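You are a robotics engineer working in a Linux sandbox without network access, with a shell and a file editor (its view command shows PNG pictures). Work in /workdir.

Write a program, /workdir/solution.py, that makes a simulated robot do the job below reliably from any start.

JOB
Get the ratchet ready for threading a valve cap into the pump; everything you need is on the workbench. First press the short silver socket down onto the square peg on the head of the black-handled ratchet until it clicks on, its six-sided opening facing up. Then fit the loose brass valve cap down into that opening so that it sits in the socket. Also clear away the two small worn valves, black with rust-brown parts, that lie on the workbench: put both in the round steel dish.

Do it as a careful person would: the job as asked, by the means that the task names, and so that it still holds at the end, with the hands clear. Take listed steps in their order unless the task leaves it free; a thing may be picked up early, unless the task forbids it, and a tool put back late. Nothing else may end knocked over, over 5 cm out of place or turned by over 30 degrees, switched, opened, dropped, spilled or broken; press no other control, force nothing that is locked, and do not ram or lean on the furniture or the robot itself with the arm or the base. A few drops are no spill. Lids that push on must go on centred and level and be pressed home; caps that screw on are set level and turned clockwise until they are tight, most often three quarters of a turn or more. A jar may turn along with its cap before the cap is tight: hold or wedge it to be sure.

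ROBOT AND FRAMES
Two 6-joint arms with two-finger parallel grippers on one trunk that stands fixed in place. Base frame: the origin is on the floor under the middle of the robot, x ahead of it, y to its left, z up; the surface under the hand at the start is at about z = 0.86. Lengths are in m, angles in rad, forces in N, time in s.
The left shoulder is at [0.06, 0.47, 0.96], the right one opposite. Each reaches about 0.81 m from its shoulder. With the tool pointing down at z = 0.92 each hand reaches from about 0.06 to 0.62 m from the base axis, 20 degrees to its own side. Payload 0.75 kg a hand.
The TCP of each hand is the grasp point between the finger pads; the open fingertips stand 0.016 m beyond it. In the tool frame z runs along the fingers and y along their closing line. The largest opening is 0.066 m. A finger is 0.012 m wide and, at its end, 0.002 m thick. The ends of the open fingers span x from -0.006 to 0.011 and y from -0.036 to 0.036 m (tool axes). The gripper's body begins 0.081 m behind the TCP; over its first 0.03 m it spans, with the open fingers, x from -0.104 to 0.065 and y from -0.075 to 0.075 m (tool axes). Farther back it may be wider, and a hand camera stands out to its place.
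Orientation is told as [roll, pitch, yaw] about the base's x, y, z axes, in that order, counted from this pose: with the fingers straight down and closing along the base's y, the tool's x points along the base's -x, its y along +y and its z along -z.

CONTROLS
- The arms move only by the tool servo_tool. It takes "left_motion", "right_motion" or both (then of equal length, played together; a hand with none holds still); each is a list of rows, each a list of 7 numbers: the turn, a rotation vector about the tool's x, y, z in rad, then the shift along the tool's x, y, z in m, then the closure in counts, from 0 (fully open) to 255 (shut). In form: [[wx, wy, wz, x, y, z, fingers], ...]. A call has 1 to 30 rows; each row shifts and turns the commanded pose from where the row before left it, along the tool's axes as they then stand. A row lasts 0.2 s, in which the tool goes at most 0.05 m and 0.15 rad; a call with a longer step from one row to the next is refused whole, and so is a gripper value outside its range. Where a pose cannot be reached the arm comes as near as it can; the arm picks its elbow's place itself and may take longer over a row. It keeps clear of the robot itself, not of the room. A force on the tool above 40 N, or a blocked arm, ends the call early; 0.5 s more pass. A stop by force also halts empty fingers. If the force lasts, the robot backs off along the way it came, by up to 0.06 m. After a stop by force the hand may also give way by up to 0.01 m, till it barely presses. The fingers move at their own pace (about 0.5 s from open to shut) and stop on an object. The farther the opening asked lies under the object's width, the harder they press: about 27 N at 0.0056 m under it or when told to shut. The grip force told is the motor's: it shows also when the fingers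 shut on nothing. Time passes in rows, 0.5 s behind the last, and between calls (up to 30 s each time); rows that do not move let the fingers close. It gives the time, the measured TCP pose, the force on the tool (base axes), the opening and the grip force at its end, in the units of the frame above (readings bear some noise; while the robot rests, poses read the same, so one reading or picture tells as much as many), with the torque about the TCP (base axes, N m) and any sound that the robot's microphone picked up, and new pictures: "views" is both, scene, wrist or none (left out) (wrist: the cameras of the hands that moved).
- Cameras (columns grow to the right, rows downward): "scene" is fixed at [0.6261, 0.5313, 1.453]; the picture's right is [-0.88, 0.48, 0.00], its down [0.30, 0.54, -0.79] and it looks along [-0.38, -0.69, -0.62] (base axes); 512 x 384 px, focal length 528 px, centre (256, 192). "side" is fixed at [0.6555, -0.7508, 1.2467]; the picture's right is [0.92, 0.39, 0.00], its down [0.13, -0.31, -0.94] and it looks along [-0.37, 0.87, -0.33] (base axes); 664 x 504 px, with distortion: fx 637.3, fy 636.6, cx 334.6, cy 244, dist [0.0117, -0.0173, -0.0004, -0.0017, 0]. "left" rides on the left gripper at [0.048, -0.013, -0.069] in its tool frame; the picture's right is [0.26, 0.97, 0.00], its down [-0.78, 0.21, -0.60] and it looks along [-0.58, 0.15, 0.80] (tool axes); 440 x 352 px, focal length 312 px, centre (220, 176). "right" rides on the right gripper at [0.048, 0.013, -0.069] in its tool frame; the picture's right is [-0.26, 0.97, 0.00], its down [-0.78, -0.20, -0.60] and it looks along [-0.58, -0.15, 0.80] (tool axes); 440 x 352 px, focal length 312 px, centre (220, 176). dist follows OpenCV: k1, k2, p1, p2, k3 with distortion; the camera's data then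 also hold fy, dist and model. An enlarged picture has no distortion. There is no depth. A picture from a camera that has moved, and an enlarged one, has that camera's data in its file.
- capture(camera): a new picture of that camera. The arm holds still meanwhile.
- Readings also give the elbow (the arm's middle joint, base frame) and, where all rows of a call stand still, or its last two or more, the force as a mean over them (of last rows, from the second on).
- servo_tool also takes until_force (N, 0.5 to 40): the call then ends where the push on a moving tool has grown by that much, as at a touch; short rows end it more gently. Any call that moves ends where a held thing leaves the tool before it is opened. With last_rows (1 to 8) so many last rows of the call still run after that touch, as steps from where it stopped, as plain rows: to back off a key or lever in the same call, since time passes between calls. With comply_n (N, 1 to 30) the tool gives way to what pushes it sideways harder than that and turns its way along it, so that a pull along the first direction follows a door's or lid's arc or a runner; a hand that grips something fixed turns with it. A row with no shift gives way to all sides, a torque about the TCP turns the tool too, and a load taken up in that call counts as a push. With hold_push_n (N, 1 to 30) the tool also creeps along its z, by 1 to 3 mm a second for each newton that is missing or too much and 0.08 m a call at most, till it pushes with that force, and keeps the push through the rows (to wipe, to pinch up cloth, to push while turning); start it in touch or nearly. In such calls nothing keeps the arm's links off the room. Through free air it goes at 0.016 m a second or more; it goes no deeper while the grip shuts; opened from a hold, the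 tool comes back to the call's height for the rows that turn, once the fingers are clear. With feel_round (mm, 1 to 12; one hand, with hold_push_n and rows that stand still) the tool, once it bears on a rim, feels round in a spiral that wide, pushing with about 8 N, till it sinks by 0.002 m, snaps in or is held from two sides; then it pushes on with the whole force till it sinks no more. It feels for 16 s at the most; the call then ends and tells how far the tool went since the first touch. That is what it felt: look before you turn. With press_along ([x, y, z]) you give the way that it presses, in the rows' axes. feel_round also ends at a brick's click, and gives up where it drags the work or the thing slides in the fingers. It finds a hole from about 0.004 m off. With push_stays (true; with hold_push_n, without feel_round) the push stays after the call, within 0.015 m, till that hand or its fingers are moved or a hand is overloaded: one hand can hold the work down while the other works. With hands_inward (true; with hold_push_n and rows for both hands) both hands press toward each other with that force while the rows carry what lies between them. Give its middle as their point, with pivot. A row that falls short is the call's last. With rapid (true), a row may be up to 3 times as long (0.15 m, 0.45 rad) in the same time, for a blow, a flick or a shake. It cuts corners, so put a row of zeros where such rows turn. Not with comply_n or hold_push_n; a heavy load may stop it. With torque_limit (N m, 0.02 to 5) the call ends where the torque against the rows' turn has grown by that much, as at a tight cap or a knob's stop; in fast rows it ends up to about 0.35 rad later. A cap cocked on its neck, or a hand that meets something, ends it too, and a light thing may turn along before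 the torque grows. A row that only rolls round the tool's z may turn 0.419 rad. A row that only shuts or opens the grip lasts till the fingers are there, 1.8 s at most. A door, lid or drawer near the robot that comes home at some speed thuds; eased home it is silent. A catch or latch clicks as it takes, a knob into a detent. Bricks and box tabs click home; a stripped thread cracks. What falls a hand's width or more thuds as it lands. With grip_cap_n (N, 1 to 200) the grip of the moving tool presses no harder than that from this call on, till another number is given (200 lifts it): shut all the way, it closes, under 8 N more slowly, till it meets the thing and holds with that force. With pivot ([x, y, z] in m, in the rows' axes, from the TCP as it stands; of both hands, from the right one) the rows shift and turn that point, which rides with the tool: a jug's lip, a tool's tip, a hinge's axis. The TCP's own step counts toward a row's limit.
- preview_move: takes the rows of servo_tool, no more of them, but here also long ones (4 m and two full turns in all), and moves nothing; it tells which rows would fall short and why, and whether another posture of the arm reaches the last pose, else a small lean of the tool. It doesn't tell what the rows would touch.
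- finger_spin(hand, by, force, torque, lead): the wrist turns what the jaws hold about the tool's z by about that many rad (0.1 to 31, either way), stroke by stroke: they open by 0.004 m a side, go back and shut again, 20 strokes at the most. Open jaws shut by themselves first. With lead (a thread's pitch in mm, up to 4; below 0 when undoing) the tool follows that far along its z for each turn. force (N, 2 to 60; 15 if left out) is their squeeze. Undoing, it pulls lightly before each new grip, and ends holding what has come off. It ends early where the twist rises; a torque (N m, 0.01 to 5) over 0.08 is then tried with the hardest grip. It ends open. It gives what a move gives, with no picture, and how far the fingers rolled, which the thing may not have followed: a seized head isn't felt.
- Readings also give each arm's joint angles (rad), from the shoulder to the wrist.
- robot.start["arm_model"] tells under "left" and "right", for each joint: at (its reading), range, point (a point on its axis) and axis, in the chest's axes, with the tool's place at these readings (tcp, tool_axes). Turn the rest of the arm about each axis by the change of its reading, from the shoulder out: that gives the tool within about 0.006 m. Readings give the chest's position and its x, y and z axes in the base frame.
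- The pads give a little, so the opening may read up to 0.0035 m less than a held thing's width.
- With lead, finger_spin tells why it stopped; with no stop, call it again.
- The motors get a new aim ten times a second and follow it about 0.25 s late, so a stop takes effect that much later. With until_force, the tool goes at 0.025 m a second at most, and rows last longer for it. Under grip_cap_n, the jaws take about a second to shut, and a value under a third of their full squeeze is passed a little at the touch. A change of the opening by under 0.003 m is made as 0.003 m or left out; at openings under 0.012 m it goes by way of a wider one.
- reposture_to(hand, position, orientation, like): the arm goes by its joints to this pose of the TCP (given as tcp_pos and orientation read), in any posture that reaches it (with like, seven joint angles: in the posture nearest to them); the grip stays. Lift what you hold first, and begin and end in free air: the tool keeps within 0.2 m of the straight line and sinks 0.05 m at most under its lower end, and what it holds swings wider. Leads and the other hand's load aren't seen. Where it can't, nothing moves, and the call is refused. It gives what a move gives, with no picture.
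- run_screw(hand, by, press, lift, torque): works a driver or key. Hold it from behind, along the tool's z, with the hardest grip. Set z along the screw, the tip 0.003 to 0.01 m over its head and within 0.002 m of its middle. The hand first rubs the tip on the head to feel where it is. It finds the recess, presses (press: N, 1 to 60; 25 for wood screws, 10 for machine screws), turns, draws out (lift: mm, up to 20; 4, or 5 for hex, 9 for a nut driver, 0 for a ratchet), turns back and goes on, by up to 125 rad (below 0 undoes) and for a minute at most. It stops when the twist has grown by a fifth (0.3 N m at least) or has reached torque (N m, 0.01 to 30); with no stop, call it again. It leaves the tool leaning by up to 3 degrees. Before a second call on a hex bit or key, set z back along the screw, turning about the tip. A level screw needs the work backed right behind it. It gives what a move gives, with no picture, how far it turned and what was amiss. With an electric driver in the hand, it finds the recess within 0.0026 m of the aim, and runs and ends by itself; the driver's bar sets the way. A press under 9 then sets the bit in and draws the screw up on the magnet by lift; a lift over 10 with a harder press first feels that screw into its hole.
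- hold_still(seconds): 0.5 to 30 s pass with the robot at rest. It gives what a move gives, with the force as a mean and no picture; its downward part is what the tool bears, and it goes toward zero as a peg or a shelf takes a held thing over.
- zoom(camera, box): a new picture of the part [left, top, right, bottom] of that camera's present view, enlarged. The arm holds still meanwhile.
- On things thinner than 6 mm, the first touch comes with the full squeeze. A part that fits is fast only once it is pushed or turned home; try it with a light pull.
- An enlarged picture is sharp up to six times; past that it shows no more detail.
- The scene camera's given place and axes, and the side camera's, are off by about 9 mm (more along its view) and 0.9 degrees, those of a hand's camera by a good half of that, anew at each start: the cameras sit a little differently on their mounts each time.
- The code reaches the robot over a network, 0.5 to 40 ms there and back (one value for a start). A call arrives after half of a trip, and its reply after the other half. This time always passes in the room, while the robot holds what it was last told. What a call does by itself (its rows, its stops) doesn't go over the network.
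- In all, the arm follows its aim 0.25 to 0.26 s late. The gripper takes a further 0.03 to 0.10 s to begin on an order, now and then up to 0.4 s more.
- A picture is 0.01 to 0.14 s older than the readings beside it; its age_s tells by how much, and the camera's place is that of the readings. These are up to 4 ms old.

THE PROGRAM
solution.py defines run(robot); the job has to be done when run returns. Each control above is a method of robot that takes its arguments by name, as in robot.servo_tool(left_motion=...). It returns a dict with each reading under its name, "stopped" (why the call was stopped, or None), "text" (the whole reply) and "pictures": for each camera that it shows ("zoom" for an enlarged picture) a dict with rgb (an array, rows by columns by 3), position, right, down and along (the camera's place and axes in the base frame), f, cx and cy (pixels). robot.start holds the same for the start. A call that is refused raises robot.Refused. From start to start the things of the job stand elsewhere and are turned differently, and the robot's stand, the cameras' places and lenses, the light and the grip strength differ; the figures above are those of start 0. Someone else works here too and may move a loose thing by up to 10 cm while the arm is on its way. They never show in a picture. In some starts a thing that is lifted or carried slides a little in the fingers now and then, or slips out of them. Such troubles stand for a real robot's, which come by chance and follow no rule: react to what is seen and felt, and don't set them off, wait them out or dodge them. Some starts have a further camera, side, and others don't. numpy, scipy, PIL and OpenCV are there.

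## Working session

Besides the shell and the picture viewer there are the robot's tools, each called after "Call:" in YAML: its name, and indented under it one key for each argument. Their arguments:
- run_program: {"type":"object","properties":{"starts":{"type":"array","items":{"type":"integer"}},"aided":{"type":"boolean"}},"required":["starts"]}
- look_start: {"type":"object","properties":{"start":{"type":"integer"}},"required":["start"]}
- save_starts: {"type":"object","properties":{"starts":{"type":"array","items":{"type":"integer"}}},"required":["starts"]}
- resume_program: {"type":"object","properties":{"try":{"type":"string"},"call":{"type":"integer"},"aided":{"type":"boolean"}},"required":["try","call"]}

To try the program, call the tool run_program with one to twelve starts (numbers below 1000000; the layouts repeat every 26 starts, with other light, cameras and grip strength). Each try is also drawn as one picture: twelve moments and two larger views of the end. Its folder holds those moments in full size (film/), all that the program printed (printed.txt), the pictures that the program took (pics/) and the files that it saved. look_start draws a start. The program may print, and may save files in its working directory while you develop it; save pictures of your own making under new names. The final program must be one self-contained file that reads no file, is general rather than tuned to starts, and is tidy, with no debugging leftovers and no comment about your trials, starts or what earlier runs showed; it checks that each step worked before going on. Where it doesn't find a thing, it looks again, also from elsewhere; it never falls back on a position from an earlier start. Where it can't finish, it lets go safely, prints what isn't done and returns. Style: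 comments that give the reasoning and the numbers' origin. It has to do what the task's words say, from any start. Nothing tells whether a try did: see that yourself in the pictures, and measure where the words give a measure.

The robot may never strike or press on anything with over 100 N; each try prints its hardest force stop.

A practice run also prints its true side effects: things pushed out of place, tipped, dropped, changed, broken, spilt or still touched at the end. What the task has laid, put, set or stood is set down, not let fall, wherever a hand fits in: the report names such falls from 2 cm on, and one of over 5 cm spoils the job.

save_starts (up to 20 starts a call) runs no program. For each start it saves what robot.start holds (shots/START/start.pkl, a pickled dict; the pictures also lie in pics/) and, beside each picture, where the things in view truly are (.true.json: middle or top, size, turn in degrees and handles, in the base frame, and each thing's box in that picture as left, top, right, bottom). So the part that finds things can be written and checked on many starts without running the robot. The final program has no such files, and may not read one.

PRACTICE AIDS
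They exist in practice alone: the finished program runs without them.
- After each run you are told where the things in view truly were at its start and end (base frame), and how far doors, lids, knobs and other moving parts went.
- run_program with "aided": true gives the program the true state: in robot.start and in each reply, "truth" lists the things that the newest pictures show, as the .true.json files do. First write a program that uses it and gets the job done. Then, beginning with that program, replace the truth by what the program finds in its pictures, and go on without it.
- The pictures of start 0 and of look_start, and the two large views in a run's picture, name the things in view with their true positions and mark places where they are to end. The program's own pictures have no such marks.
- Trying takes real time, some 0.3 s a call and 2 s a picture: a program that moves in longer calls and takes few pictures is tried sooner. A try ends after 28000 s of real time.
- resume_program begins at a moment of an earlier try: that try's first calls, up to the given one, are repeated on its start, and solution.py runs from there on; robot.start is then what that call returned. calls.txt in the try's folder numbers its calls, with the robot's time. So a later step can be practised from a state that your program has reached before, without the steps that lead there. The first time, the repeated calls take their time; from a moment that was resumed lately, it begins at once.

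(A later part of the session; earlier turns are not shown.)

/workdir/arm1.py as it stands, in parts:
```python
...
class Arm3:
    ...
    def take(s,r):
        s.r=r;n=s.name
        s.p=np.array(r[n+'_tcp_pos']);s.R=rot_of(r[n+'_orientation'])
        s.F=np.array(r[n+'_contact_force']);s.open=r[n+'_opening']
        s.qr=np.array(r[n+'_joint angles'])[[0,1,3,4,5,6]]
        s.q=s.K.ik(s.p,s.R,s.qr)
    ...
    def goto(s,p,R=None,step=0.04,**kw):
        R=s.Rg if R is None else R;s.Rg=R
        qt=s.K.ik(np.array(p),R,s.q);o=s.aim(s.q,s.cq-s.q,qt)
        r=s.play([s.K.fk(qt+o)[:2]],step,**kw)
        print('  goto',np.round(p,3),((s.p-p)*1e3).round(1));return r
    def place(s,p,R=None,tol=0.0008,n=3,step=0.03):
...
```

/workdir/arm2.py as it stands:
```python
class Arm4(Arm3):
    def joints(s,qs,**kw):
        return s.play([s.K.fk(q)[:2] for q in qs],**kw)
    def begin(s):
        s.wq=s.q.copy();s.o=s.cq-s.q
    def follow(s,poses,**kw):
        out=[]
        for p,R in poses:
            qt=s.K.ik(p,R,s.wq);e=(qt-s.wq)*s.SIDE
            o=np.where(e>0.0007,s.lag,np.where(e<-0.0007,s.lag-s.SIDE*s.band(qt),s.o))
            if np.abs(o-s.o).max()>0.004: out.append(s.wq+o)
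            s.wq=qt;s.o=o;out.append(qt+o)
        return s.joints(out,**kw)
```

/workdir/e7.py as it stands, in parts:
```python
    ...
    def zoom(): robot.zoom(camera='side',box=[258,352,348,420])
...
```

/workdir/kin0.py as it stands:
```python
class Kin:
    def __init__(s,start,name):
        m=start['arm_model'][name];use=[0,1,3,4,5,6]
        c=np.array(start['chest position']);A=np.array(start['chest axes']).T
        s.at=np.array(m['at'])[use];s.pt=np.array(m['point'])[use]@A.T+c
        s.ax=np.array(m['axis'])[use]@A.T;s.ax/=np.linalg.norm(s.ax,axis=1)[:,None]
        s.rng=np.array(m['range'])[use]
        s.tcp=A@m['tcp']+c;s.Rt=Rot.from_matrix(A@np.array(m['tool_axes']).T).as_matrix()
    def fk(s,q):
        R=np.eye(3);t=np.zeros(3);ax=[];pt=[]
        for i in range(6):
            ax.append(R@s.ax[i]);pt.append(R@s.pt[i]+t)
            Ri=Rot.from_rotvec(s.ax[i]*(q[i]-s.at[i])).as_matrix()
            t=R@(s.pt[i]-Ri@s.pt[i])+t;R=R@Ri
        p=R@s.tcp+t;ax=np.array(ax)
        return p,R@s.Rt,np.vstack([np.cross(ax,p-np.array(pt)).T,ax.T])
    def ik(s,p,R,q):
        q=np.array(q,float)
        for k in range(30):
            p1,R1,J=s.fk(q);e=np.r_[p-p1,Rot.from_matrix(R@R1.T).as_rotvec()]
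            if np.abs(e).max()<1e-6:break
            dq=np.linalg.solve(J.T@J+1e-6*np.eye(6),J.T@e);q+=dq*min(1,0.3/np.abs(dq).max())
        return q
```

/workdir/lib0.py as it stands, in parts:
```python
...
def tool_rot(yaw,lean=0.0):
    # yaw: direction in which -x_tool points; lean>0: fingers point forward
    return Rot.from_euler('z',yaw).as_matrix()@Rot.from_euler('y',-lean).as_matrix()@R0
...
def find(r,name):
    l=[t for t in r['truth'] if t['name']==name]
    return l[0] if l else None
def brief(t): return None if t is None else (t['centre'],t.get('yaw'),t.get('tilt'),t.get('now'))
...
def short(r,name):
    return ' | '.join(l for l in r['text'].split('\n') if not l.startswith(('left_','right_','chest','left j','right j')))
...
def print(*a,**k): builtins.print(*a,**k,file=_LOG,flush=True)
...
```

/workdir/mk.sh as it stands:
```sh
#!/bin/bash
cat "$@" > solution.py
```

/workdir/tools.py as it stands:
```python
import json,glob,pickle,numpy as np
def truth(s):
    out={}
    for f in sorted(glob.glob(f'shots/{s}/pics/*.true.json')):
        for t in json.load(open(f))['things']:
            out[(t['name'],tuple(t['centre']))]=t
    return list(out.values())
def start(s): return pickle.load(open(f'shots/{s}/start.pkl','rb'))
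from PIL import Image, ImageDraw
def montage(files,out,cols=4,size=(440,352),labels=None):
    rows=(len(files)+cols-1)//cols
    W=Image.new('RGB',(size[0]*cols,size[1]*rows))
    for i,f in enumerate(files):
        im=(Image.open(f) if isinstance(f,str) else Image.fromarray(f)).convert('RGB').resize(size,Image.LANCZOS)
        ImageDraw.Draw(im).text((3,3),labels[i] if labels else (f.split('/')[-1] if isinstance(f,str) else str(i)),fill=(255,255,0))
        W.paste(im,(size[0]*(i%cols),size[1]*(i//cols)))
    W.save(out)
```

```bash
cd /workdir && cat runs/021_start26/log.txt | cut -c1-300;python3 -c "
from tools import *
import glob
f=sorted(glob.glob('runs/021_start26/pics/*zoom.png'))
montage(f,'m.png',2,(664,504))"
```

```text
  goto [0.359 0.042 0.935] [-1.2  1.6 -0.4]
  place [0.349 0.052 0.925] [[-0.6, 1.6, -0.6], [-0.1, 0.1, 0.7]] [  3.  12.   6.   6. -11.   3.]
hover ([0.355, 0.049, 0.911], -86.0, 20) [0.36, 0.042, 0.887] -0.0 bottom [-2.6  2.5  4.7] clock: 24.8
low ([0.355, 0.049, 0.908], -85.0, 20) [0.36, 0.042, 0.887] -0.0 bottom [-1.9  2.5  1.4] clock: 25.9
slide ([0.355, 0.049, 0.908], -86.0, 20) [0.36, 0.042, 0.887] -0.0 bottom [-2.2  2.5  1.4] clock: 26.9
slide ([0.357, 0.047, 0.908], -85.0, 20) [0.361, 0.042, 0.887] -0.0 bottom [-0.2  1.2  0.9] clock: 27.8
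slide ([0.359, 0.046, 0.908], -85.0, 20) [0.362, 0.042, 0.888] -0.0 bottom [ 1.5 -0.4  1. ] clock: 28.5
slide ([0.36, 0.045, 0.908], -85.0, 19) [0.364, 0.041, 0.888] -0.0 bottom [ 2.9 -1.1  1. ] clock: 29.2
slide ([0.363, 0.044, 0.906], -86.0, 20) [0.366, 0.04, 0.887] -0.0 bottom [ 5.6 -2.6 -0.5] clock: 30.1
slide ([0.363, 0.043, 0.906], -86.0, 20) [0.367, 0.039, 0.887] -0.1 bottom [ 6.  -3.  -0.8] clock: 30.9
face ([0.364, 0.043, 0.906], -85.0, 18) [0.367, 0.039, 0.887] -0.0 bottom [ 6.1 -3.  -1.2] clock: 32.0
face ([0.365, 0.043, 0.906], -84.0, 16) [0.367, 0.039, 0.887] -0.1 bottom [ 6.5 -2.8 -1.6] clock: 32.7
face ([0.365, 0.043, 0.906], -84.0, 15) [0.367, 0.039, 0.887] -0.1 bottom [ 6.6 -2.5 -2. ] clock: 33.4
face ([0.366, 0.043, 0.906], -84.0, 15) [0.367, 0.039, 0.887] -0.1 bottom [ 6.9 -2.5 -2.2] clock: 34.1
face ([0.367, 0.043, 0.906], -83.0, 14) [0.367, 0.039, 0.887] -0.1 bottom [ 7.  -2.2 -2.6] clock: 34.9
up ([0.367, 0.042, 0.905], -83.0, 12) [0.367, 0.039, 0.887] -0.1 bottom [ 6.9 -2.5 -3. ] clock: 35.8
up ([0.367, 0.041, 0.905], -83.0, 9) [0.367, 0.039, 0.887] -0.1 bottom [ 7.1 -2.5 -3.7] clock: 36.5
up ([0.367, 0.04, 0.903], -83.0, 6) [0.367, 0.039, 0.887] -0.1 bottom [ 6.9 -3.1 -5.2] clock: 37.2
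up ([0.367, 0.039, 0.901], -84.0, 3) [0.367, 0.039, 0.887] -0.1 bottom [ 6.6 -3.1 -7.8] clock: 37.9
up ([0.367, 0.039, 0.9], -83.0, 1) [0.367, 0.039, 0.887] -0.1 bottom [ 6.6 -3.4 -8.7] clock: 38.7
press ([0.367, 0.038, 0.899], -83.0, 1) [0.367, 0.039, 0.887] -0.1 bottom [ 6.6 -3.5 -9. ] clock: 39.4
press ([0.367, 0.038, 0.899], -83.0, 1) [0.367, 0.039, 0.887] -0.1 bottom [ 6.7 -3.5 -9.1] clock: 40.1
press ([0.367, 0.038, 0.899], -83.0, 1) [0.367, 0.039, 0.887] -0.1 bottom [ 6.7 -3.5 -9.2] clock: 40.8
press ([0.367, 0.039, 0.898], -83.0, 0) [0.367, 0.039, 0.887] -0.1 bottom [  7.   -3.3 -10.1] clock: 41.5 | heard: snap
press ([0.367, 0.039, 0.898], -83.0, 0) [0.367, 0.039, 0.887] -0.1 bottom [  7.   -3.3 -10.1] clock: 42.3
press ([0.367, 0.039, 0.898], -83.0, 0) [0.367, 0.039, 0.887] -0.1 bottom [  7.   -3.3 -10.2] clock: 43.0
```

```bash
cd /workdir && tail -14 runs/021_start26/calls.txt; cat > e8.py <<'EOF'
def run(robot):
    L=Arm4(robot,'left');L.grip=255
    L.cq=L.q+np.array([2,13,3,5,-3,0])*1e-3;L.cp,L.cR,_=L.K.fk(L.cq)
    robot.capture(camera='left')
    def tr(tag):
        t=find(L.r,'wrench socket');d=find(L.r,'ratchet wrench drive');w=find(L.r,'ratchet wrench')
        print(tag,brief(t)[:3],d['centre'],d['now'],w['yaw'],np.degrees(L.r['left_orientation'][2]).round(1),short(L.r,'left')[:120]);return t,d
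    for a in [2]*6+[-2]*12:
        r=robot.servo_tool(left_motion=[[0,0,-np.radians(a),0,0,0,255]],pivot=[0.003,0,0.025]);L.take(r);tr(a)
EOF
./mk.sh lib0.py kin0.py arm1.py arm2.py e8.py
```

```text
36 34.9 s zoom
37 35.8 s servo_tool
38 36.5 s servo_tool
39 37.2 s servo_tool
40 37.9 s servo_tool
41 38.7 s servo_tool
42 38.7 s zoom
43 39.4 s servo_tool
44 40.1 s servo_tool
45 40.8 s servo_tool
46 41.5 s servo_tool
47 42.3 s servo_tool
48 43.0 s servo_tool
49 43.0 s zoom
```

View /workdir/m.png

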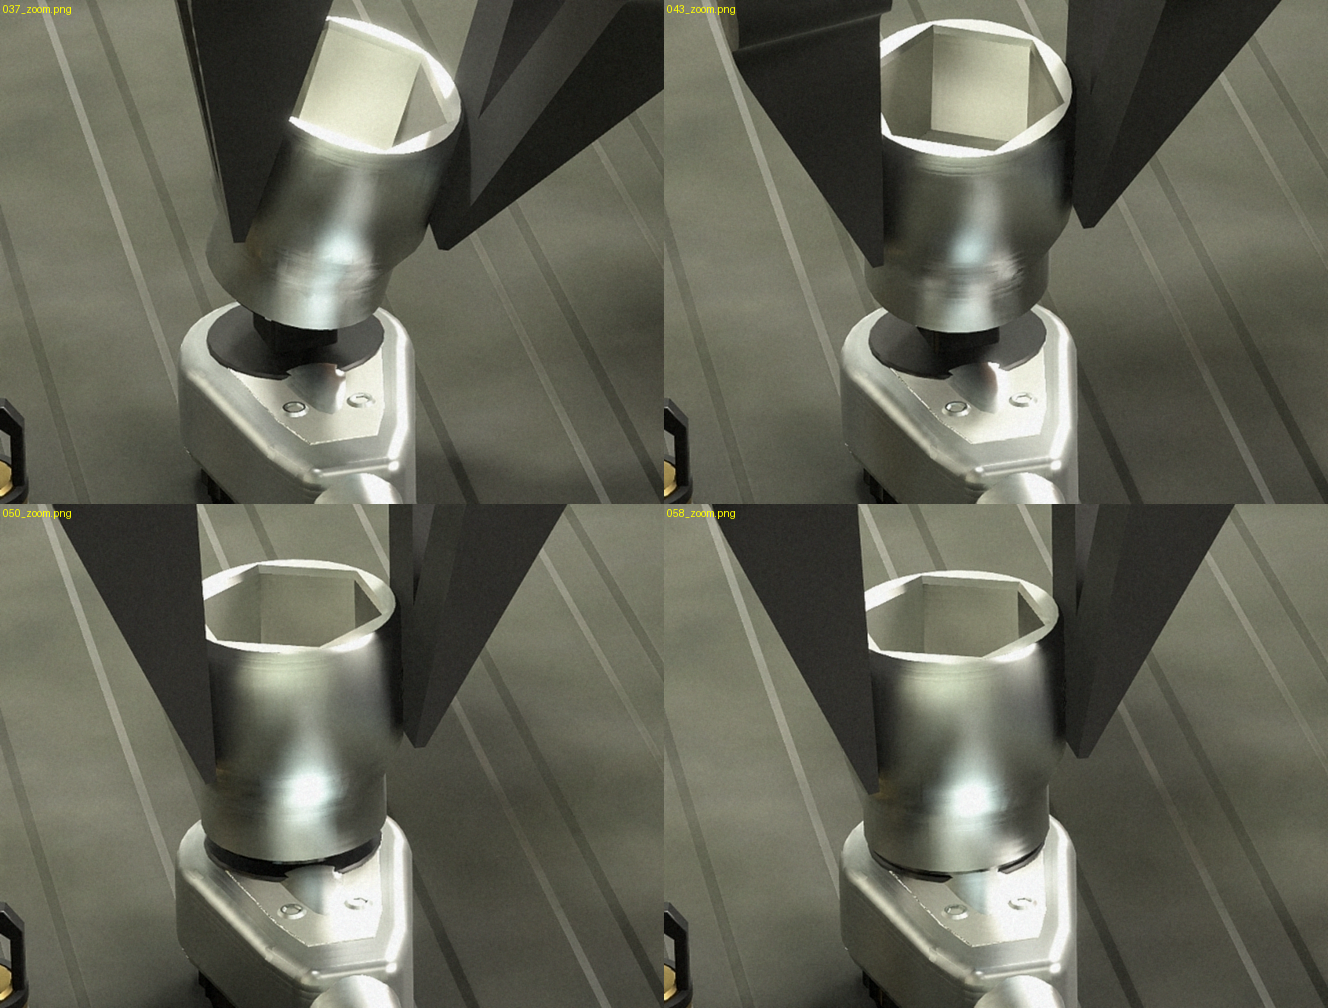

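Call:
resume_program:
  try: "runs/021_start26"
  call: 41
  aided: true

```text
start 26: the program ran to its end; ended at 52 s after 19 calls; force stops 0; side effects: socket is still touched; picture: runs/022_start26/film.png
truly, at the start (base frame, m): ratchet wrench drive middle [0.36, 0.042, 0.887], turned to -0.0 degrees (shut 0.0, open 360.0); brass valve cap middle [0.516, 0.066, 0.873], turned -172.0 degrees; wrench socket middle [0.417, 0.13, 0.876], turned -42.0 degrees; worn valve middle [0.41, -0.048, 0.869], turned 50.0 degrees; steel parts dish middle [0.414, -0.218, 0.881], turned -31.0 degrees; worn valve middle [0.412, 0.04, 0.869], turned -33.0 degrees; ratchet wrench middle [0.36, 0.153, 0.874], turned -90.0 degrees; coupler sleeve middle [0.618, 0.218, 1.209], slid to -0.0 (shut 0.0, open 0.005); wheel middle [0.593, -0.084, 0.962], turned to -0.0 degrees (shut 0.0, open 360.0); off button middle [0.616, -0.112, 1.194], slid to -0.0 (shut 0.0, open 0.004); on button middle [0.616, -0.112, 1.214], slid to -0.0 (shut 0.0, open 0.004); brass blanking plug middle [0.685, 0.083, 1.208], turned 0.0 degrees; flat screwdriver middle [0.552, 0.467, 0.87], turned 1.0 degrees; pressure knob middle [0.689, 0.218, 1.279], turned to 0.0 degrees (shut 0.0, open 330.0); warning tag middle [0.689, -0.256, 1.099], turned to -0.0 degrees (shut 0.0, open 80.0)
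truly, at the end (base frame, m): ratchet wrench drive middle [0.367, 0.037, 0.887], turned to 4.8 degrees (shut 0.0, open 360.0); brass valve cap middle [0.516, 0.066, 0.873], turned -172.0 degrees; wrench socket middle [0.367, 0.037, 0.899], turned -94.0 degrees; worn valve middle [0.41, -0.048, 0.869], turned 50.0 degrees; steel parts dish middle [0.414, -0.218, 0.881], turned -31.0 degrees; worn valve middle [0.412, 0.04, 0.869], turned -33.0 degrees; ratchet wrench middle [0.386, 0.146, 0.874], turned -100.0 degrees; wheel middle [0.593, -0.084, 0.962], turned to -0.0 degrees (shut 0.0, open 360.0); off button middle [0.616, -0.112, 1.194], slid to -0.0 (shut 0.0, open 0.004); on button middle [0.616, -0.112, 1.214], slid to -0.0 (shut 0.0, open 0.004); coupler sleeve middle [0.618, 0.218, 1.209], slid to -0.0 (shut 0.0, open 0.005); brass blanking plug middle [0.685, 0.083, 1.208], turned 0.0 degrees; flat screwdriver middle [0.552, 0.467, 0.87], turned 1.0 degrees
truly, parts that move: ratchet wrench drive turns from 0 (shut) to 360 (open) degrees: -0 at the start, -0.1 to 6.6 on the way, 4.8 at the end; coupler sleeve slides from 0 (shut) to 5 (open) mm: -0 at the start, -0 to -0 on the way, -0 at the end; wheel turns from 0 (shut) to 360 (open) degrees: -0 at the start, -0 to -0 on the way, -0 at the end; off button slides from 0 (shut) to 4 (open) mm: -0 at the start, -0 to -0 on the way, -0 at the end; on button slides from 0 (shut) to 4 (open) mm: -0 at the start, -0 to -0 on the way, -0 at the end; pressure knob turns from 0 (shut) to 330 (open) degrees: 0 at the start, 0 to 0 on the way, 0 at the end; warning tag turns from 0 (shut) to 80 (open) degrees: -0 at the start, -0 to -0 on the way, -0 at the end
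```

```bash
cd /workdir && cat runs/022_start26/log.txt | cut -c1-300
```

```text
2 ([0.367, 0.038, 0.9], -82.0, 1) [0.367, 0.039, 0.887] -0.1 -88.0 -81.0 clock: 39.4
2 ([0.367, 0.039, 0.9], -80.0, 1) [0.367, 0.039, 0.887] 0.5 -88.0 -79.0 clock: 40.1
2 ([0.367, 0.039, 0.9], -78.0, 1) [0.367, 0.039, 0.887] 0.9 -88.0 -76.9 clock: 40.8
2 ([0.368, 0.038, 0.9], -76.0, 1) [0.367, 0.038, 0.887] 2.3 -88.0 -75.3 clock: 41.5
2 ([0.368, 0.038, 0.9], -74.0, 1) [0.367, 0.038, 0.887] 4.3 -88.0 -73.3 clock: 42.3
2 ([0.368, 0.038, 0.9], -72.0, 2) [0.368, 0.038, 0.887] 6.4 -88.0 -71.1 clock: 43.2
-2 ([0.368, 0.038, 0.9], -74.0, 2) [0.368, 0.038, 0.887] 6.6 -88.0 -72.6 clock: 43.9
-2 ([0.368, 0.038, 0.9], -75.0, 1) [0.367, 0.038, 0.887] 6.6 -88.0 -74.5 clock: 44.6
-2 ([0.367, 0.038, 0.9], -77.0, 1) [0.367, 0.038, 0.887] 6.3 -88.0 -76.5 clock: 45.3
-2 ([0.367, 0.038, 0.9], -79.0, 1) [0.367, 0.038, 0.887] 5.9 -88.0 -78.4 clock: 46.1
-2 ([0.367, 0.038, 0.9], -81.0, 1) [0.367, 0.038, 0.887] 4.9 -88.0 -80.2 clock: 46.8
-2 ([0.368, 0.038, 0.9], -82.0, 1) [0.367, 0.038, 0.887] 4.8 -89.0 -81.7 clock: 47.5
-2 ([0.368, 0.038, 0.9], -84.0, 1) [0.367, 0.038, 0.887] 4.8 -91.0 -83.7 clock: 48.2
-2 ([0.367, 0.037, 0.9], -86.0, 0) [0.367, 0.037, 0.887] 4.8 -93.0 -85.6 clock: 49.0
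-2 ([0.367, 0.037, 0.9], -88.0, 0) [0.367, 0.037, 0.887] 4.8 -95.0 -87.8 clock: 49.8
-2 ([0.367, 0.037, 0.9], -90.0, 0) [0.367, 0.037, 0.887] 4.8 -97.0 -89.7 clock: 50.5
-2 ([0.367, 0.037, 0.9], -92.0, 0) [0.367, 0.037, 0.887] 4.8 -98.0 -91.5 clock: 51.2
-2 ([0.367, 0.037, 0.899], -94.0, 0) [0.367, 0.037, 0.887] 4.8 -100.0 -93.6 clock: 51.9
```

```bash
cd /workdir && python3 -c "
import json,numpy as np
j=json.load(open('runs/020_start26/pics/047_zoom.json'));print(j)
d=np.array(j['position'])-[0.365,0.037,0.887];print(np.degrees(np.arctan2(d[0],d[1])))
"; ls runs/00[3-9]*/pics/*.png | awk -F/ '{print $2"/"$4}' | tr '\n' ' '
```

```text
{'position': [0.4801, 0.6765, 1.2121], 'right': [-0.972, 0.2349, 0.0], 'down': [0.0612, 0.2532, -0.9655], 'along': [-0.2268, -0.9385, -0.2605], 'f': 5123.0, 'cx': 564.5, 'cy': -796.3, 'age_s': 0.096}
10.203105890507628
003_start0/000_left.png 003_start0/000_right.png 003_start0/000_scene.png 003_start0/000_side.png 003_start0/001_zoom.png 004_start0/000_left.png 004_start0/000_right.png 004_start0/000_scene.png 004_start0/000_side.png 004_start0/001_zoom.png 004_start0/002_zoom.png 004_start0/003_zoom.png 004_start0/004_zoom.png 004_start0/005_zoom.png 004_start0/006_zoom.png 004_start0/007_zoom.png 004_start0/008_zoom.png 005_start0/000_left.png 005_start0/000_right.png 005_start0/000_scene.png 005_start0/000_side.png 005_start0/024_left.png 005_start0/028_left.png 005_start0/029_zoom.png 005_start0/032_left.png 005_start0/033_zoom.png 005_start0/036_left.png 005_start0/037_zoom.png 005_start0/041_left.png 005_start0/042_zoom.png 005_start0/045_left.png 005_start0/046_zoom.png 006_start18/000_left.png 006_start18/000_right.png 006_start18/000_scene.png 006_start18/000_side.png 006_start18/011_left.png 006_start18/022_left.png 006_start18/023_zoom.png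 006_start18/025_left.png 006_start18/026_zoom.png 006_start18/027_zoom.png 006_start18/037_left.png 006_start18/046_left.png 006_start18/055_left.png 006_start18/064_left.png 006_start18/073_left.png 006_start18/074_zoom.png 006_start18/077_left.png 006_start18/078_zoom.png 006_start18/081_left.png 006_start18/082_zoom.png 007_start18/000_left.png 007_start18/000_right.png 007_start18/000_scene.png 007_start18/000_side.png 008_start18/000_left.png 008_start18/000_right.png 008_start18/000_scene.png 008_start18/000_side.png 009_start18/000_left.png 009_start18/000_right.png 009_start18/000_scene.png 009_start18/000_side.png 
```

```bash
cd /workdir && cat >> tools.py <<'EOF'
import cv2
def loadpic(f):
    j=json.load(open(f.replace('.png','.json')));j={k:(np.array(v) if isinstance(v,list) else v) for k,v in j.items()}
    j['rgb']=np.array(Image.open(f).convert('RGB'));return j
def pr(p,X):
    d=np.asarray(X)-p['position'];z=d@p['along']
    return np.stack([p['cx']+p['f']*(d@p['right'])/z,p['cy']+p['f']*(d@p['down'])/z],-1)
def topview(p,c,half,n=500):
    g=np.linspace(half,-half,n);X=np.stack(np.broadcast_arrays(c[0]+g[:,None],c[1]+g[None,:],c[2]),-1)
    uv=pr(p,X).astype(np.float32)-0.5
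    return cv2.remap(p['rgb'],uv[...,0],uv[...,1],cv2.INTER_LINEAR)
EOF
python3 -c "
from tools import *
import glob
f=sorted(glob.glob('runs/005_start0/pics/*zoom.png')+glob.glob('runs/006_start18/pics/*zoom.png'))
montage(f,'m.png',4,(440,352))"; cat runs/005_start0/printed.txt | tail -20 | cut -c1-200
```

```text
left t 10.5 cmd [0.305  0.1796 1.0885] err mm [1.3 0.2 0.8] deg [-0.2  0.   0. ] F [ 3.5 -2.5  3.3] open 0.0659 None
left t 11.2 cmd [0.305  0.1796 1.0875] err mm [0.8 0.6 0.5] deg [0.  0.1 0. ] F [ 5.6 -6.5  6. ] open 0.0659 None
left t 11.9 cmd [0.305  0.1796 1.0865] err mm [0.7 0.3 1. ] deg [-0.1  0.   0. ] F [ 5.6 -5.   7.1] open 0.0659 None
left t 12.6 cmd [0.305  0.1796 1.0855] err mm [0.8 0.1 1.2] deg [-0.1  0.   0. ] F [ 4.6 -5.5  6.9] open 0.0659 None
left t 13.3 cmd [0.305  0.1796 1.0845] err mm [1.  0.2 1.5] deg [-0.1  0.   0. ] F [ 4.1 -5.8  7.2] open 0.0659 None
left t 14.0 cmd [0.305  0.1796 1.0855] err mm [0.8 0.1 0.4] deg [-0.1  0.   0. ] F [ 2.3 -3.4  3.1] open 0.0659 None
left t 14.8 cmd [0.305  0.1796 1.0865] err mm [ 0.8  0.1 -0.6] deg [-0.1  0.1  0. ] F [ 0.6 -0.5  0.2] open 0.0659 None
left t 15.5 cmd [0.305  0.1796 1.0875] err mm [ 0.6  0.3 -1.6] deg [0.  0.1 0. ] F [-1.3  3.1 -3.9] open 0.0659 None
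left t 16.2 cmd [0.305  0.1796 1.0885] err mm [ 0.   0.5 -2.6] deg [ 0.1  0.2 -0. ] F [-2.7  4.3 -7. ] open 0.0659 None
left t 18.1 cmd [0.417 0.13  0.976] err mm [-3.   2.7  2. ] deg [-0.1  0.3  0.4] F [-14.1  11.7  -3.5] open 0.0659 None
left t 18.8 cmd [0.417 0.13  0.976] err mm [-2.1  2.3  1.7] deg [-0.1  0.3  0. ] F [-14.3  11.9  -3.3] open 0.0659 None
left t 19.7 cmd [0.417 0.13  0.926] err mm [ 1.2 -1.   6.4] deg [-0.6 -0.2 -0. ] F [ 1.6 -2.   4.9] open 0.0659 None
left t 20.4 cmd [0.417 0.13  0.926] err mm [ 1.  -0.3  4.5] deg [-0.6 -0.2 -0. ] F [ 2.3 -2.2  4.6] open 0.0659 None
left t 21.4 cmd [0.447 0.1   0.946] err mm [-1.5  2.2  1.5] deg [-0.4  0.   0. ] F [-14.9  16.2  -4.2] open 0.0659 None
left t 22.1 cmd [0.447 0.1   0.946] err mm [-0.8  1.2  2.1] deg [-0.4  0.   0. ] F [-17.3  17.7  -4.6] open 0.0659 None
left t 23.2 cmd [0.417 0.13  0.946] err mm [ -0.9  -0.5 -11.1] deg [1.2 1.4 0.1] F [ 12.2 -11.3   0.1] open 0.0659 None
left t 23.9 cmd [0.417 0.13  0.946] err mm [ -1.    0.  -11.7] deg [1.  1.2 0.1] F [ 13.7 -12.7  -0.5] open 0.0659 None
left t 25.7 cmd [0.417 0.13  0.946] err mm [-0.3 -0.1  1.8] deg [-0.5 -0.1 -0.1] F [-18.3  17.4  -4.3] open 0.0659 None
left t 26.4 cmd [0.417 0.13  0.946] err mm [-0.1 -0.1  2.3] deg [-0.4 -0.1 -0. ] F [-21.1  21.   -5.3] open 0.0659 None
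left hand would fall short: row 1 (row 1: joint 5 at its end (1 is at the shoulder); short by 0.251 m and 0.0 rad; no clear posture reaches the last pose from here)
```

View /workdir/m.png

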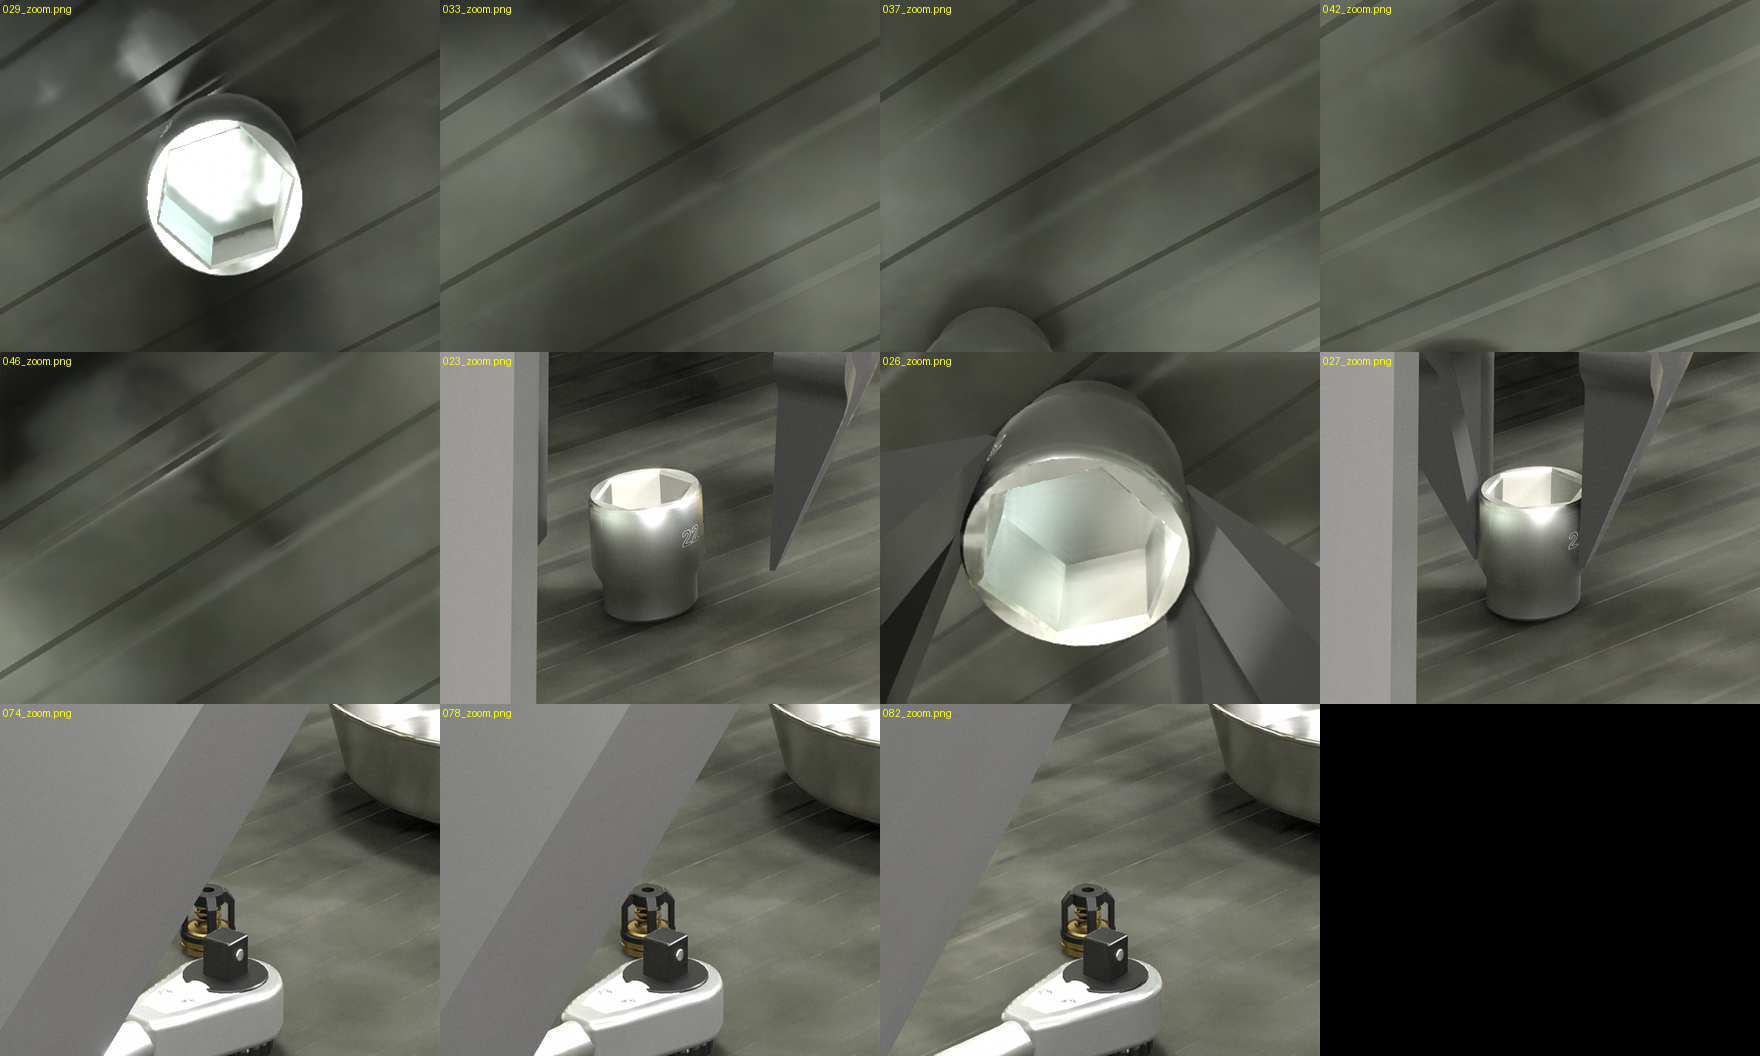

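```bash
cd /workdir && python3 -c "
from tools import *
import glob
p=loadpic('runs/005_start0/pics/029_zoom.png')
a=topview(p,[0.417,0.13,0.892],0.025,600)
t=[x for x in truth(18) if x['name']=='ratchet wrench drive'][0];print(t)
p=loadpic('runs/006_start18/pics/082_zoom.png')
d=p['right']*(1105-880)*p['rgb'].shape[1]/440
u,v=(1105-880)*p['rgb'].shape[1]/440,(935-704)*p['rgb'].shape[0]/352
ray=p['along']+p['right']*(u-p['cx'])/p['f']+p['down']*(v-p['cy'])/p['f'];c=p['position']+ray*(0.8925-p['position'][2])/ray[2];print(c)
b=topview(p,c,0.0125,600)
b=np.clip(b*2.5,0,255).astype(np.uint8)
montage([a,b],'m.png',2,(600,600))"
```

```text
{'name': 'ratchet wrench drive', 'centre': [0.31, 0.042, 0.887], 'moves': 'turns', 'axis': [0.0, 0.0, 1.0], 'pivot': [0.31, 0.042, 0.882], 'now': -0.0, 'shut_open': [0.0, 360.0], 'box': [309, 370, 330, 386]}
[0.30095388 0.05111732 0.8925    ]
```

View /workdir/m.png

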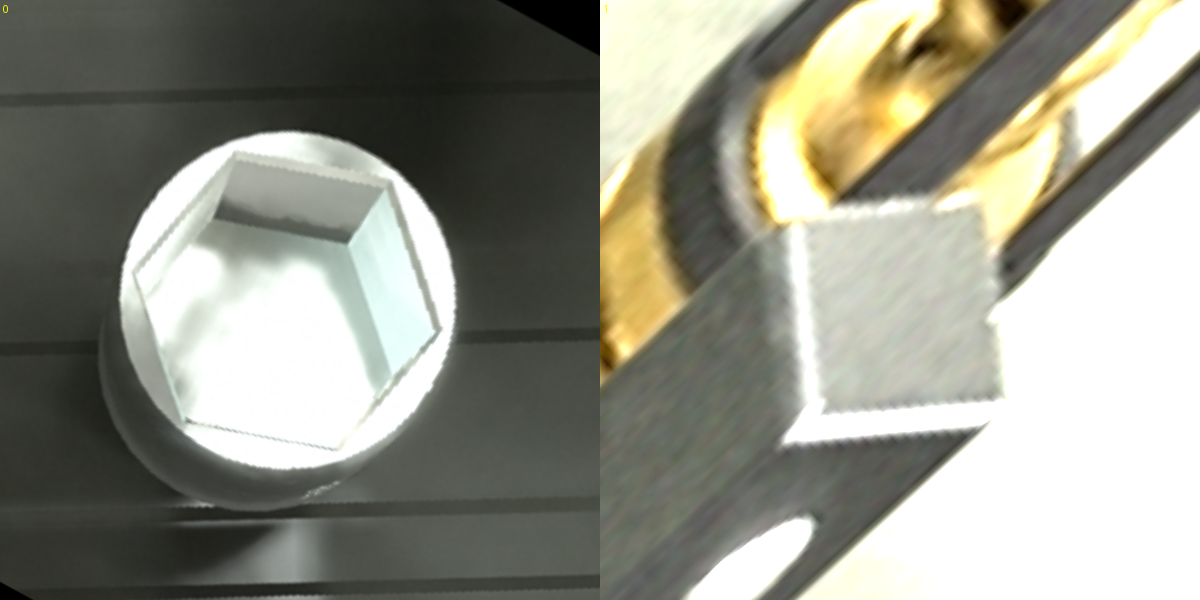

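```bash
cd /workdir && cat > e7.py <<'EOF'
def run(robot):
    L=Arm4(robot,'left');L.grip=255
    L.lag=np.array([3,10,7,7,-6,0])*1e-3
    L.cq=L.q+np.array([2,13,3,5,-3,0])*1e-3;L.cp,L.cR,_=L.K.fk(L.cq)
    robot.capture(camera='left')
    rng=np.random.default_rng(0)
    P=np.array([0.3590,0.0423,0.9229]);top=np.array([0.36,0.042,0.893])
    R1=tool_rot(np.radians(-89),0.1);bt=R1.T@(top-P)
    R=tool_rot(np.radians(-83.5),0.1)
    L.goto(L.p+[0,0,0.012])
    for j in range(30):
        d=find(L.r,'ratchet wrench drive')
        off=np.r_[rng.uniform(-1,1,2)*0.0009,0]
        g=np.r_[d['centre'][:2],0.893]
        L.place(g+off+[0,0,0.003]-R@bt,R,n=1)
        zs=[]
        for k in range(3):
            J=L.K.fk(L.q)[2];dq=np.array([0,0.007,0,0,0,0])
            r=L.joints([L.cq+dq]);zs.append(((L.p+L.R@bt-g)*1e3).round(1).tolist())
        t=find(r,'wrench socket');d=find(r,'ratchet wrench drive')
        print('PROBE',zs,brief(t)[:3],d['centre'],d['now'],'IN' if zs[-1][2]<-1.5 else '')
        L.goto(np.r_[L.p[:2],0.934])
EOF
./mk.sh lib0.py kin0.py arm1.py arm2.py e7.py
```

```text
(no output)
```

Call:
resume_program:
  try: "runs/011_start26"
  call: 18
  aided: true

```text
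start 26: the program ran to its end; ended at 154 s after 152 calls; force stops 0; side effects: socket is still touched; picture: runs/023_start26/film.png
truly, at the start (base frame, m): ratchet wrench drive middle [0.36, 0.042, 0.887], turned to -0.0 degrees (shut 0.0, open 360.0); brass valve cap middle [0.516, 0.066, 0.873], turned -172.0 degrees; wrench socket middle [0.417, 0.13, 0.876], turned -42.0 degrees; worn valve middle [0.41, -0.048, 0.869], turned 50.0 degrees; steel parts dish middle [0.414, -0.218, 0.881], turned -31.0 degrees; worn valve middle [0.412, 0.04, 0.869], turned -33.0 degrees; ratchet wrench middle [0.36, 0.153, 0.874], turned -90.0 degrees; coupler sleeve middle [0.618, 0.218, 1.209], slid to -0.0 (shut 0.0, open 0.005); wheel middle [0.593, -0.084, 0.962], turned to -0.0 degrees (shut 0.0, open 360.0); off button middle [0.616, -0.112, 1.194], slid to -0.0 (shut 0.0, open 0.004); on button middle [0.616, -0.112, 1.214], slid to -0.0 (shut 0.0, open 0.004); brass blanking plug middle [0.685, 0.083, 1.208], turned 0.0 degrees; flat screwdriver middle [0.552, 0.467, 0.87], turned 1.0 degrees; pressure knob middle [0.689, 0.218, 1.279], turned to 0.0 degrees (shut 0.0, open 330.0); warning tag middle [0.689, -0.256, 1.099], turned to -0.0 degrees (shut 0.0, open 80.0)
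truly, at the end (base frame, m): ratchet wrench drive middle [0.352, 0.049, 0.887], turned to 0.1 degrees (shut 0.0, open 360.0); brass valve cap middle [0.516, 0.066, 0.873], turned -172.0 degrees; wrench socket middle [0.35, 0.048, 0.919], turned -84.0 degrees; worn valve middle [0.41, -0.048, 0.869], turned 50.0 degrees; steel parts dish middle [0.414, -0.218, 0.881], turned -31.0 degrees; worn valve middle [0.412, 0.04, 0.869], turned -33.0 degrees; ratchet wrench middle [0.356, 0.16, 0.874], turned -92.0 degrees; wheel middle [0.593, -0.084, 0.962], turned to -0.0 degrees (shut 0.0, open 360.0); off button middle [0.616, -0.112, 1.194], slid to -0.0 (shut 0.0, open 0.004); coupler sleeve middle [0.618, 0.218, 1.209], slid to -0.0 (shut 0.0, open 0.005); on button middle [0.616, -0.112, 1.214], slid to -0.0 (shut 0.0, open 0.004); brass blanking plug middle [0.685, 0.083, 1.208], turned 0.0 degrees; flat screwdriver middle [0.552, 0.467, 0.87], turned 1.0 degrees
truly, parts that move: ratchet wrench drive turns from 0 (shut) to 360 (open) degrees: -0 at the start, -0.1 to 0.4 on the way, 0.1 at the end; coupler sleeve slides from 0 (shut) to 5 (open) mm: -0 at the start, -0 to -0 on the way, -0 at the end; wheel turns from 0 (shut) to 360 (open) degrees: -0 at the start, -0 to -0 on the way, -0 at the end; off button slides from 0 (shut) to 4 (open) mm: -0 at the start, -0 to -0 on the way, -0 at the end; on button slides from 0 (shut) to 4 (open) mm: -0 at the start, -0 to -0 on the way, -0 at the end; pressure knob turns from 0 (shut) to 330 (open) degrees: 0 at the start, 0 to 0 on the way, 0 at the end; warning tag turns from 0 (shut) to 80 (open) degrees: -0 at the start, -0 to -0 on the way, -0 at the end
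```

```bash
cd /workdir && grep PROBE runs/023_start26/log.txt | cut -c7-300
```

```text
[[-0.9, -0.3, 0.2], [-0.8, -0.3, 0.2], [-0.8, -0.4, 0.2]] ([0.359, 0.041, 0.909], -84.0, 1) [0.36, 0.042, 0.887] -0.0 
[[-0.7, -0.7, 0.3], [-0.7, -0.7, 0.3], [-0.7, -0.8, 0.3]] ([0.36, 0.041, 0.909], -84.0, 1) [0.36, 0.042, 0.887] -0.0 
[[0.3, -0.0, 0.7], [-0.3, 0.3, -4.0], [-0.9, 0.8, -7.9]] ([0.36, 0.043, 0.901], -84.0, 1) [0.36, 0.042, 0.887] -0.0 IN
[[-0.1, 1.2, 0.2], [0.1, 1.1, 0.1], [-0.0, 1.1, 0.1]] ([0.358, 0.045, 0.909], -84.0, 1) [0.358, 0.044, 0.887] -0.1 
[[0.4, 1.2, 0.3], [0.3, 1.2, 0.2], [0.4, 1.1, 0.2]] ([0.359, 0.045, 0.909], -84.0, 1) [0.358, 0.044, 0.887] -0.1 
[[0.2, -1.6, 0.2], [0.2, -1.5, 0.1], [0.3, -1.6, 0.1]] ([0.358, 0.042, 0.909], -84.0, 1) [0.358, 0.044, 0.887] -0.1 
[[1.2, -1.6, 0.2], [1.3, -1.7, 0.1], [1.3, -1.7, 0.1]] ([0.36, 0.042, 0.909], -84.0, 1) [0.358, 0.044, 0.887] -0.1 
[[-1.0, -0.4, 0.3], [-1.1, -0.5, 0.3], [-0.9, -0.5, 0.2]] ([0.357, 0.043, 0.909], -84.0, 1) [0.358, 0.044, 0.887] -0.1 
[[0.4, -0.6, 0.2], [0.3, -0.5, 0.2], [0.4, -0.6, 0.2]] ([0.359, 0.043, 0.909], -84.0, 1) [0.358, 0.044, 0.887] -0.1 
[[0.1, 0.3, 0.2], [0.2, 0.2, -0.0], [0.2, 0.2, -0.0]] ([0.358, 0.044, 0.908], -84.0, 1) [0.358, 0.044, 0.887] -0.1 
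[[-1.5, -0.9, 0.5], [-1.5, -0.9, 0.5], [-1.3, -0.9, 0.4]] ([0.356, 0.044, 0.909], -84.0, 1) [0.357, 0.045, 0.887] -0.1 
[[-0.4, 0.3, -0.4], [-0.6, 0.2, -3.6], [-1.2, 0.8, -7.2]] ([0.356, 0.045, 0.901], -84.0, 2) [0.356, 0.045, 0.887] 0.1 IN
[[-0.1, 0.5, 0.2], [0.0, 0.3, 0.1], [-0.0, 0.4, 0.1]] ([0.355, 0.046, 0.908], -84.0, 1) [0.355, 0.046, 0.887] 0.2 
[[0.1, -0.2, -1.0], [-0.3, 0.2, -4.9], [-0.5, 0.3, -7.7]] ([0.354, 0.047, 0.901], -85.0, 1) [0.354, 0.047, 0.887] 0.3 IN
[[0.2, 0.2, -0.1], [0.0, 0.2, -0.1], [0.1, 0.2, -0.1]] ([0.352, 0.049, 0.909], -84.0, 1) [0.352, 0.049, 0.887] 0.4 
[[-1.1, -0.2, 0.3], [-0.9, -0.3, 0.2], [-0.8, -0.4, 0.2]] ([0.352, 0.049, 0.909], -84.0, 1) [0.352, 0.049, 0.887] 0.4 
[[-1.1, 1.2, 0.1], [-1.0, 1.2, 0.1], [-1.1, 1.1, 0.1]] ([0.351, 0.05, 0.909], -84.0, 1) [0.352, 0.049, 0.887] 0.4 
[[-0.3, -0.5, 0.2], [-0.3, -0.5, 0.2], [-0.2, -0.5, 0.1]] ([0.352, 0.048, 0.909], -84.0, 1) [0.352, 0.049, 0.887] 0.4 
[[0.5, 0.8, 0.5], [0.6, 0.7, 0.3], [0.7, 0.7, 0.3]] ([0.353, 0.05, 0.909], -84.0, 1) [0.352, 0.049, 0.887] 0.3 
[[0.4, -0.4, 0.1], [0.5, -0.4, 0.1], [0.5, -0.5, 0.1]] ([0.353, 0.048, 0.909], -84.0, 1) [0.352, 0.049, 0.887] 0.3 
[[0.0, -0.3, 0.3], [-0.0, -0.3, 0.2], [0.1, -0.4, 0.2]] ([0.352, 0.049, 0.909], -84.0, 1) [0.352, 0.049, 0.887] 0.3 
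[[0.0, -1.2, 0.4], [0.0, -1.3, 0.4], [-0.1, -1.3, 0.4]] ([0.352, 0.048, 0.909], -84.0, 1) [0.352, 0.049, 0.887] 0.3 
[[-1.1, 1.5, 0.3], [-1.0, 1.4, 0.2], [-1.1, 1.3, 0.2]] ([0.351, 0.05, 0.909], -84.0, 1) [0.352, 0.049, 0.887] 0.3 
[[-1.9, -0.7, 0.5], [-1.9, -0.7, 0.4], [-1.7, -0.8, 0.3]] ([0.351, 0.048, 0.909], -84.0, 1) [0.352, 0.049, 0.887] 0.2 
[[-0.2, 0.6, 0.2], [0.0, 0.4, 0.2], [-0.0, 0.4, 0.2]] ([0.352, 0.05, 0.909], -84.0, 1) [0.352, 0.049, 0.887] 0.2 
[[0.9, -1.5, 0.3], [0.9, -1.5, 0.3], [1.0, -1.6, 0.2]] ([0.353, 0.048, 0.909], -84.0, 1) [0.352, 0.049, 0.887] 0.2 
[[0.3, -1.5, 0.3], [-0.1, -1.3, 0.3], [-0.0, -1.4, 0.2]] ([0.352, 0.048, 0.909], -84.0, 1) [0.352, 0.049, 0.887] 0.2 
[[-0.8, -0.6, 0.4], [-0.8, -0.6, 0.4], [-0.7, -0.7, 0.4]] ([0.352, 0.048, 0.909], -84.0, 1) [0.352, 0.049, 0.887] 0.2 
[[-0.0, 1.2, 0.4], [-0.0, 1.1, 0.4], [0.1, 1.0, 0.3]] ([0.352, 0.05, 0.909], -84.0, 1) [0.352, 0.049, 0.887] 0.2 
[[-1.7, -1.3, 0.4], [-1.7, -1.3, 0.4], [-1.7, -1.4, 0.4]] ([0.351, 0.048, 0.909], -84.0, 1) [0.352, 0.049, 0.887] 0.1 
```

```bash
cd /workdir && cat > e7.py <<'EOF'
def run(robot):
    L=Arm4(robot,'left');L.grip=255
    L.lag=np.array([3,10,7,5,-6,0])*1e-3
    L.cq=L.q+np.array([2,13,3,5,-3,0])*1e-3;L.cp,L.cR,_=L.K.fk(L.cq)
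    robot.capture(camera='left')
    P=np.array([0.3590,0.0423,0.9229]);top=np.array([0.36,0.042,0.893])
    R1=tool_rot(np.radians(-89),0.1);bt=R1.T@(top-P)
    def tr(tag):
        t=find(L.r,'wrench socket');d=find(L.r,'ratchet wrench drive');w=find(L.r,'ratchet wrench')
        b=L.p+L.R@bt
        print(tag,brief(t)[1:3],'drive',((d['centre']-top)*1e3).round(0)+[0,0,6],d['now'],w['yaw'],w['tilt'],'bottom',((b-top)*1e3).round(1),'rel',((b-d['centre'])*1e3).round(1)[:2],short(L.r,'left')[12:120]);return t,d
    def pose(tx,ty,yaw,dx,dy,z):
        T=Rot.from_rotvec(np.cross([0,0,-1],np.radians([tx,ty,0]))).as_matrix()@Rot.from_euler('z',np.radians(yaw)).as_matrix()
        R=T@R1
        return top+np.array([dx,dy,z])*1e-3-R@bt,R
    for sx,sy,zz in ((1,-1,-2.5),(-1,-1,-2.5),(1,-1,-5),(-1,-1,-5)):
        L.goto(np.r_[L.p[:2],0.94])
        t,d=tr('---');w=find(L.r,'ratchet wrench');top[:2]=d['centre'][:2];Y=5.5+w['yaw']+90+d['now']
        L.place(*pose(14*sx,14*sy,Y,-3*sx,-3*sy,3));L.begin();t,d=tr('hover')
        L.follow([pose(14*sx,14*sy,Y,-3*sx,-3*sy,z) for z in (1,zz/2,zz)]);tr('low')
        for d in (1.5,0,-1.5,-3,-4.5):
            L.follow([pose(14*sx,14*sy,Y,-d*sx,-d*sy,zz)]);tr('slide')
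EOF
./mk.sh lib0.py kin0.py arm1.py arm2.py e7.py
```

```text
(no output)
```

Call:
resume_program:
  try: "runs/011_start26"
  call: 18
  aided: true

```text
start 26: the program ran to its end; ended at 60 s after 37 calls; force stops 0; side effects: socket is still touched; picture: runs/024_start26/film.png
truly, at the start (base frame, m): ratchet wrench drive middle [0.36, 0.042, 0.887], turned to -0.0 degrees (shut 0.0, open 360.0); brass valve cap middle [0.516, 0.066, 0.873], turned -172.0 degrees; wrench socket middle [0.417, 0.13, 0.876], turned -42.0 degrees; worn valve middle [0.41, -0.048, 0.869], turned 50.0 degrees; steel parts dish middle [0.414, -0.218, 0.881], turned -31.0 degrees; worn valve middle [0.412, 0.04, 0.869], turned -33.0 degrees; ratchet wrench middle [0.36, 0.153, 0.874], turned -90.0 degrees; coupler sleeve middle [0.618, 0.218, 1.209], slid to -0.0 (shut 0.0, open 0.005); wheel middle [0.593, -0.084, 0.962], turned to -0.0 degrees (shut 0.0, open 360.0); off button middle [0.616, -0.112, 1.194], slid to -0.0 (shut 0.0, open 0.004); on button middle [0.616, -0.112, 1.214], slid to -0.0 (shut 0.0, open 0.004); brass blanking plug middle [0.685, 0.083, 1.208], turned 0.0 degrees; flat screwdriver middle [0.552, 0.467, 0.87], turned 1.0 degrees; pressure knob middle [0.689, 0.218, 1.279], turned to 0.0 degrees (shut 0.0, open 330.0); warning tag middle [0.689, -0.256, 1.099], turned to -0.0 degrees (shut 0.0, open 80.0)
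truly, at the end (base frame, m): ratchet wrench drive middle [0.365, 0.035, 0.887], turned to -0.0 degrees (shut 0.0, open 360.0); brass valve cap middle [0.516, 0.066, 0.873], turned -172.0 degrees; wrench socket middle [0.372, 0.04, 0.907], turned -81.0 degrees; worn valve middle [0.41, -0.048, 0.869], turned 50.0 degrees; steel parts dish middle [0.414, -0.218, 0.881], turned -31.0 degrees; worn valve middle [0.412, 0.04, 0.869], turned -33.0 degrees; ratchet wrench middle [0.362, 0.146, 0.874], turned -89.0 degrees; wheel middle [0.593, -0.084, 0.962], turned to -0.0 degrees (shut 0.0, open 360.0); off button middle [0.616, -0.112, 1.194], slid to -0.0 (shut 0.0, open 0.004); on button middle [0.616, -0.112, 1.214], slid to -0.0 (shut 0.0, open 0.004); coupler sleeve middle [0.618, 0.218, 1.209], slid to -0.0 (shut 0.0, open 0.005); brass blanking plug middle [0.685, 0.083, 1.208], turned 0.0 degrees; flat screwdriver middle [0.552, 0.467, 0.87], turned 1.0 degrees
truly, parts that move: ratchet wrench drive turns from 0 (shut) to 360 (open) degrees: -0 at the start, -0.1 to -0 on the way, -0 at the end; coupler sleeve slides from 0 (shut) to 5 (open) mm: -0 at the start, -0 to -0 on the way, -0 at the end; wheel turns from 0 (shut) to 360 (open) degrees: -0 at the start, -0 to -0 on the way, -0 at the end; off button slides from 0 (shut) to 4 (open) mm: -0 at the start, -0 to -0 on the way, -0 at the end; on button slides from 0 (shut) to 4 (open) mm: -0 at the start, -0 to -0 on the way, -0 at the end; pressure knob turns from 0 (shut) to 330 (open) degrees: 0 at the start, 0 to 0 on the way, 0 at the end; warning tag turns from 0 (shut) to 80 (open) degrees: -0 at the start, -0 to -0 on the way, -0 at the end
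```

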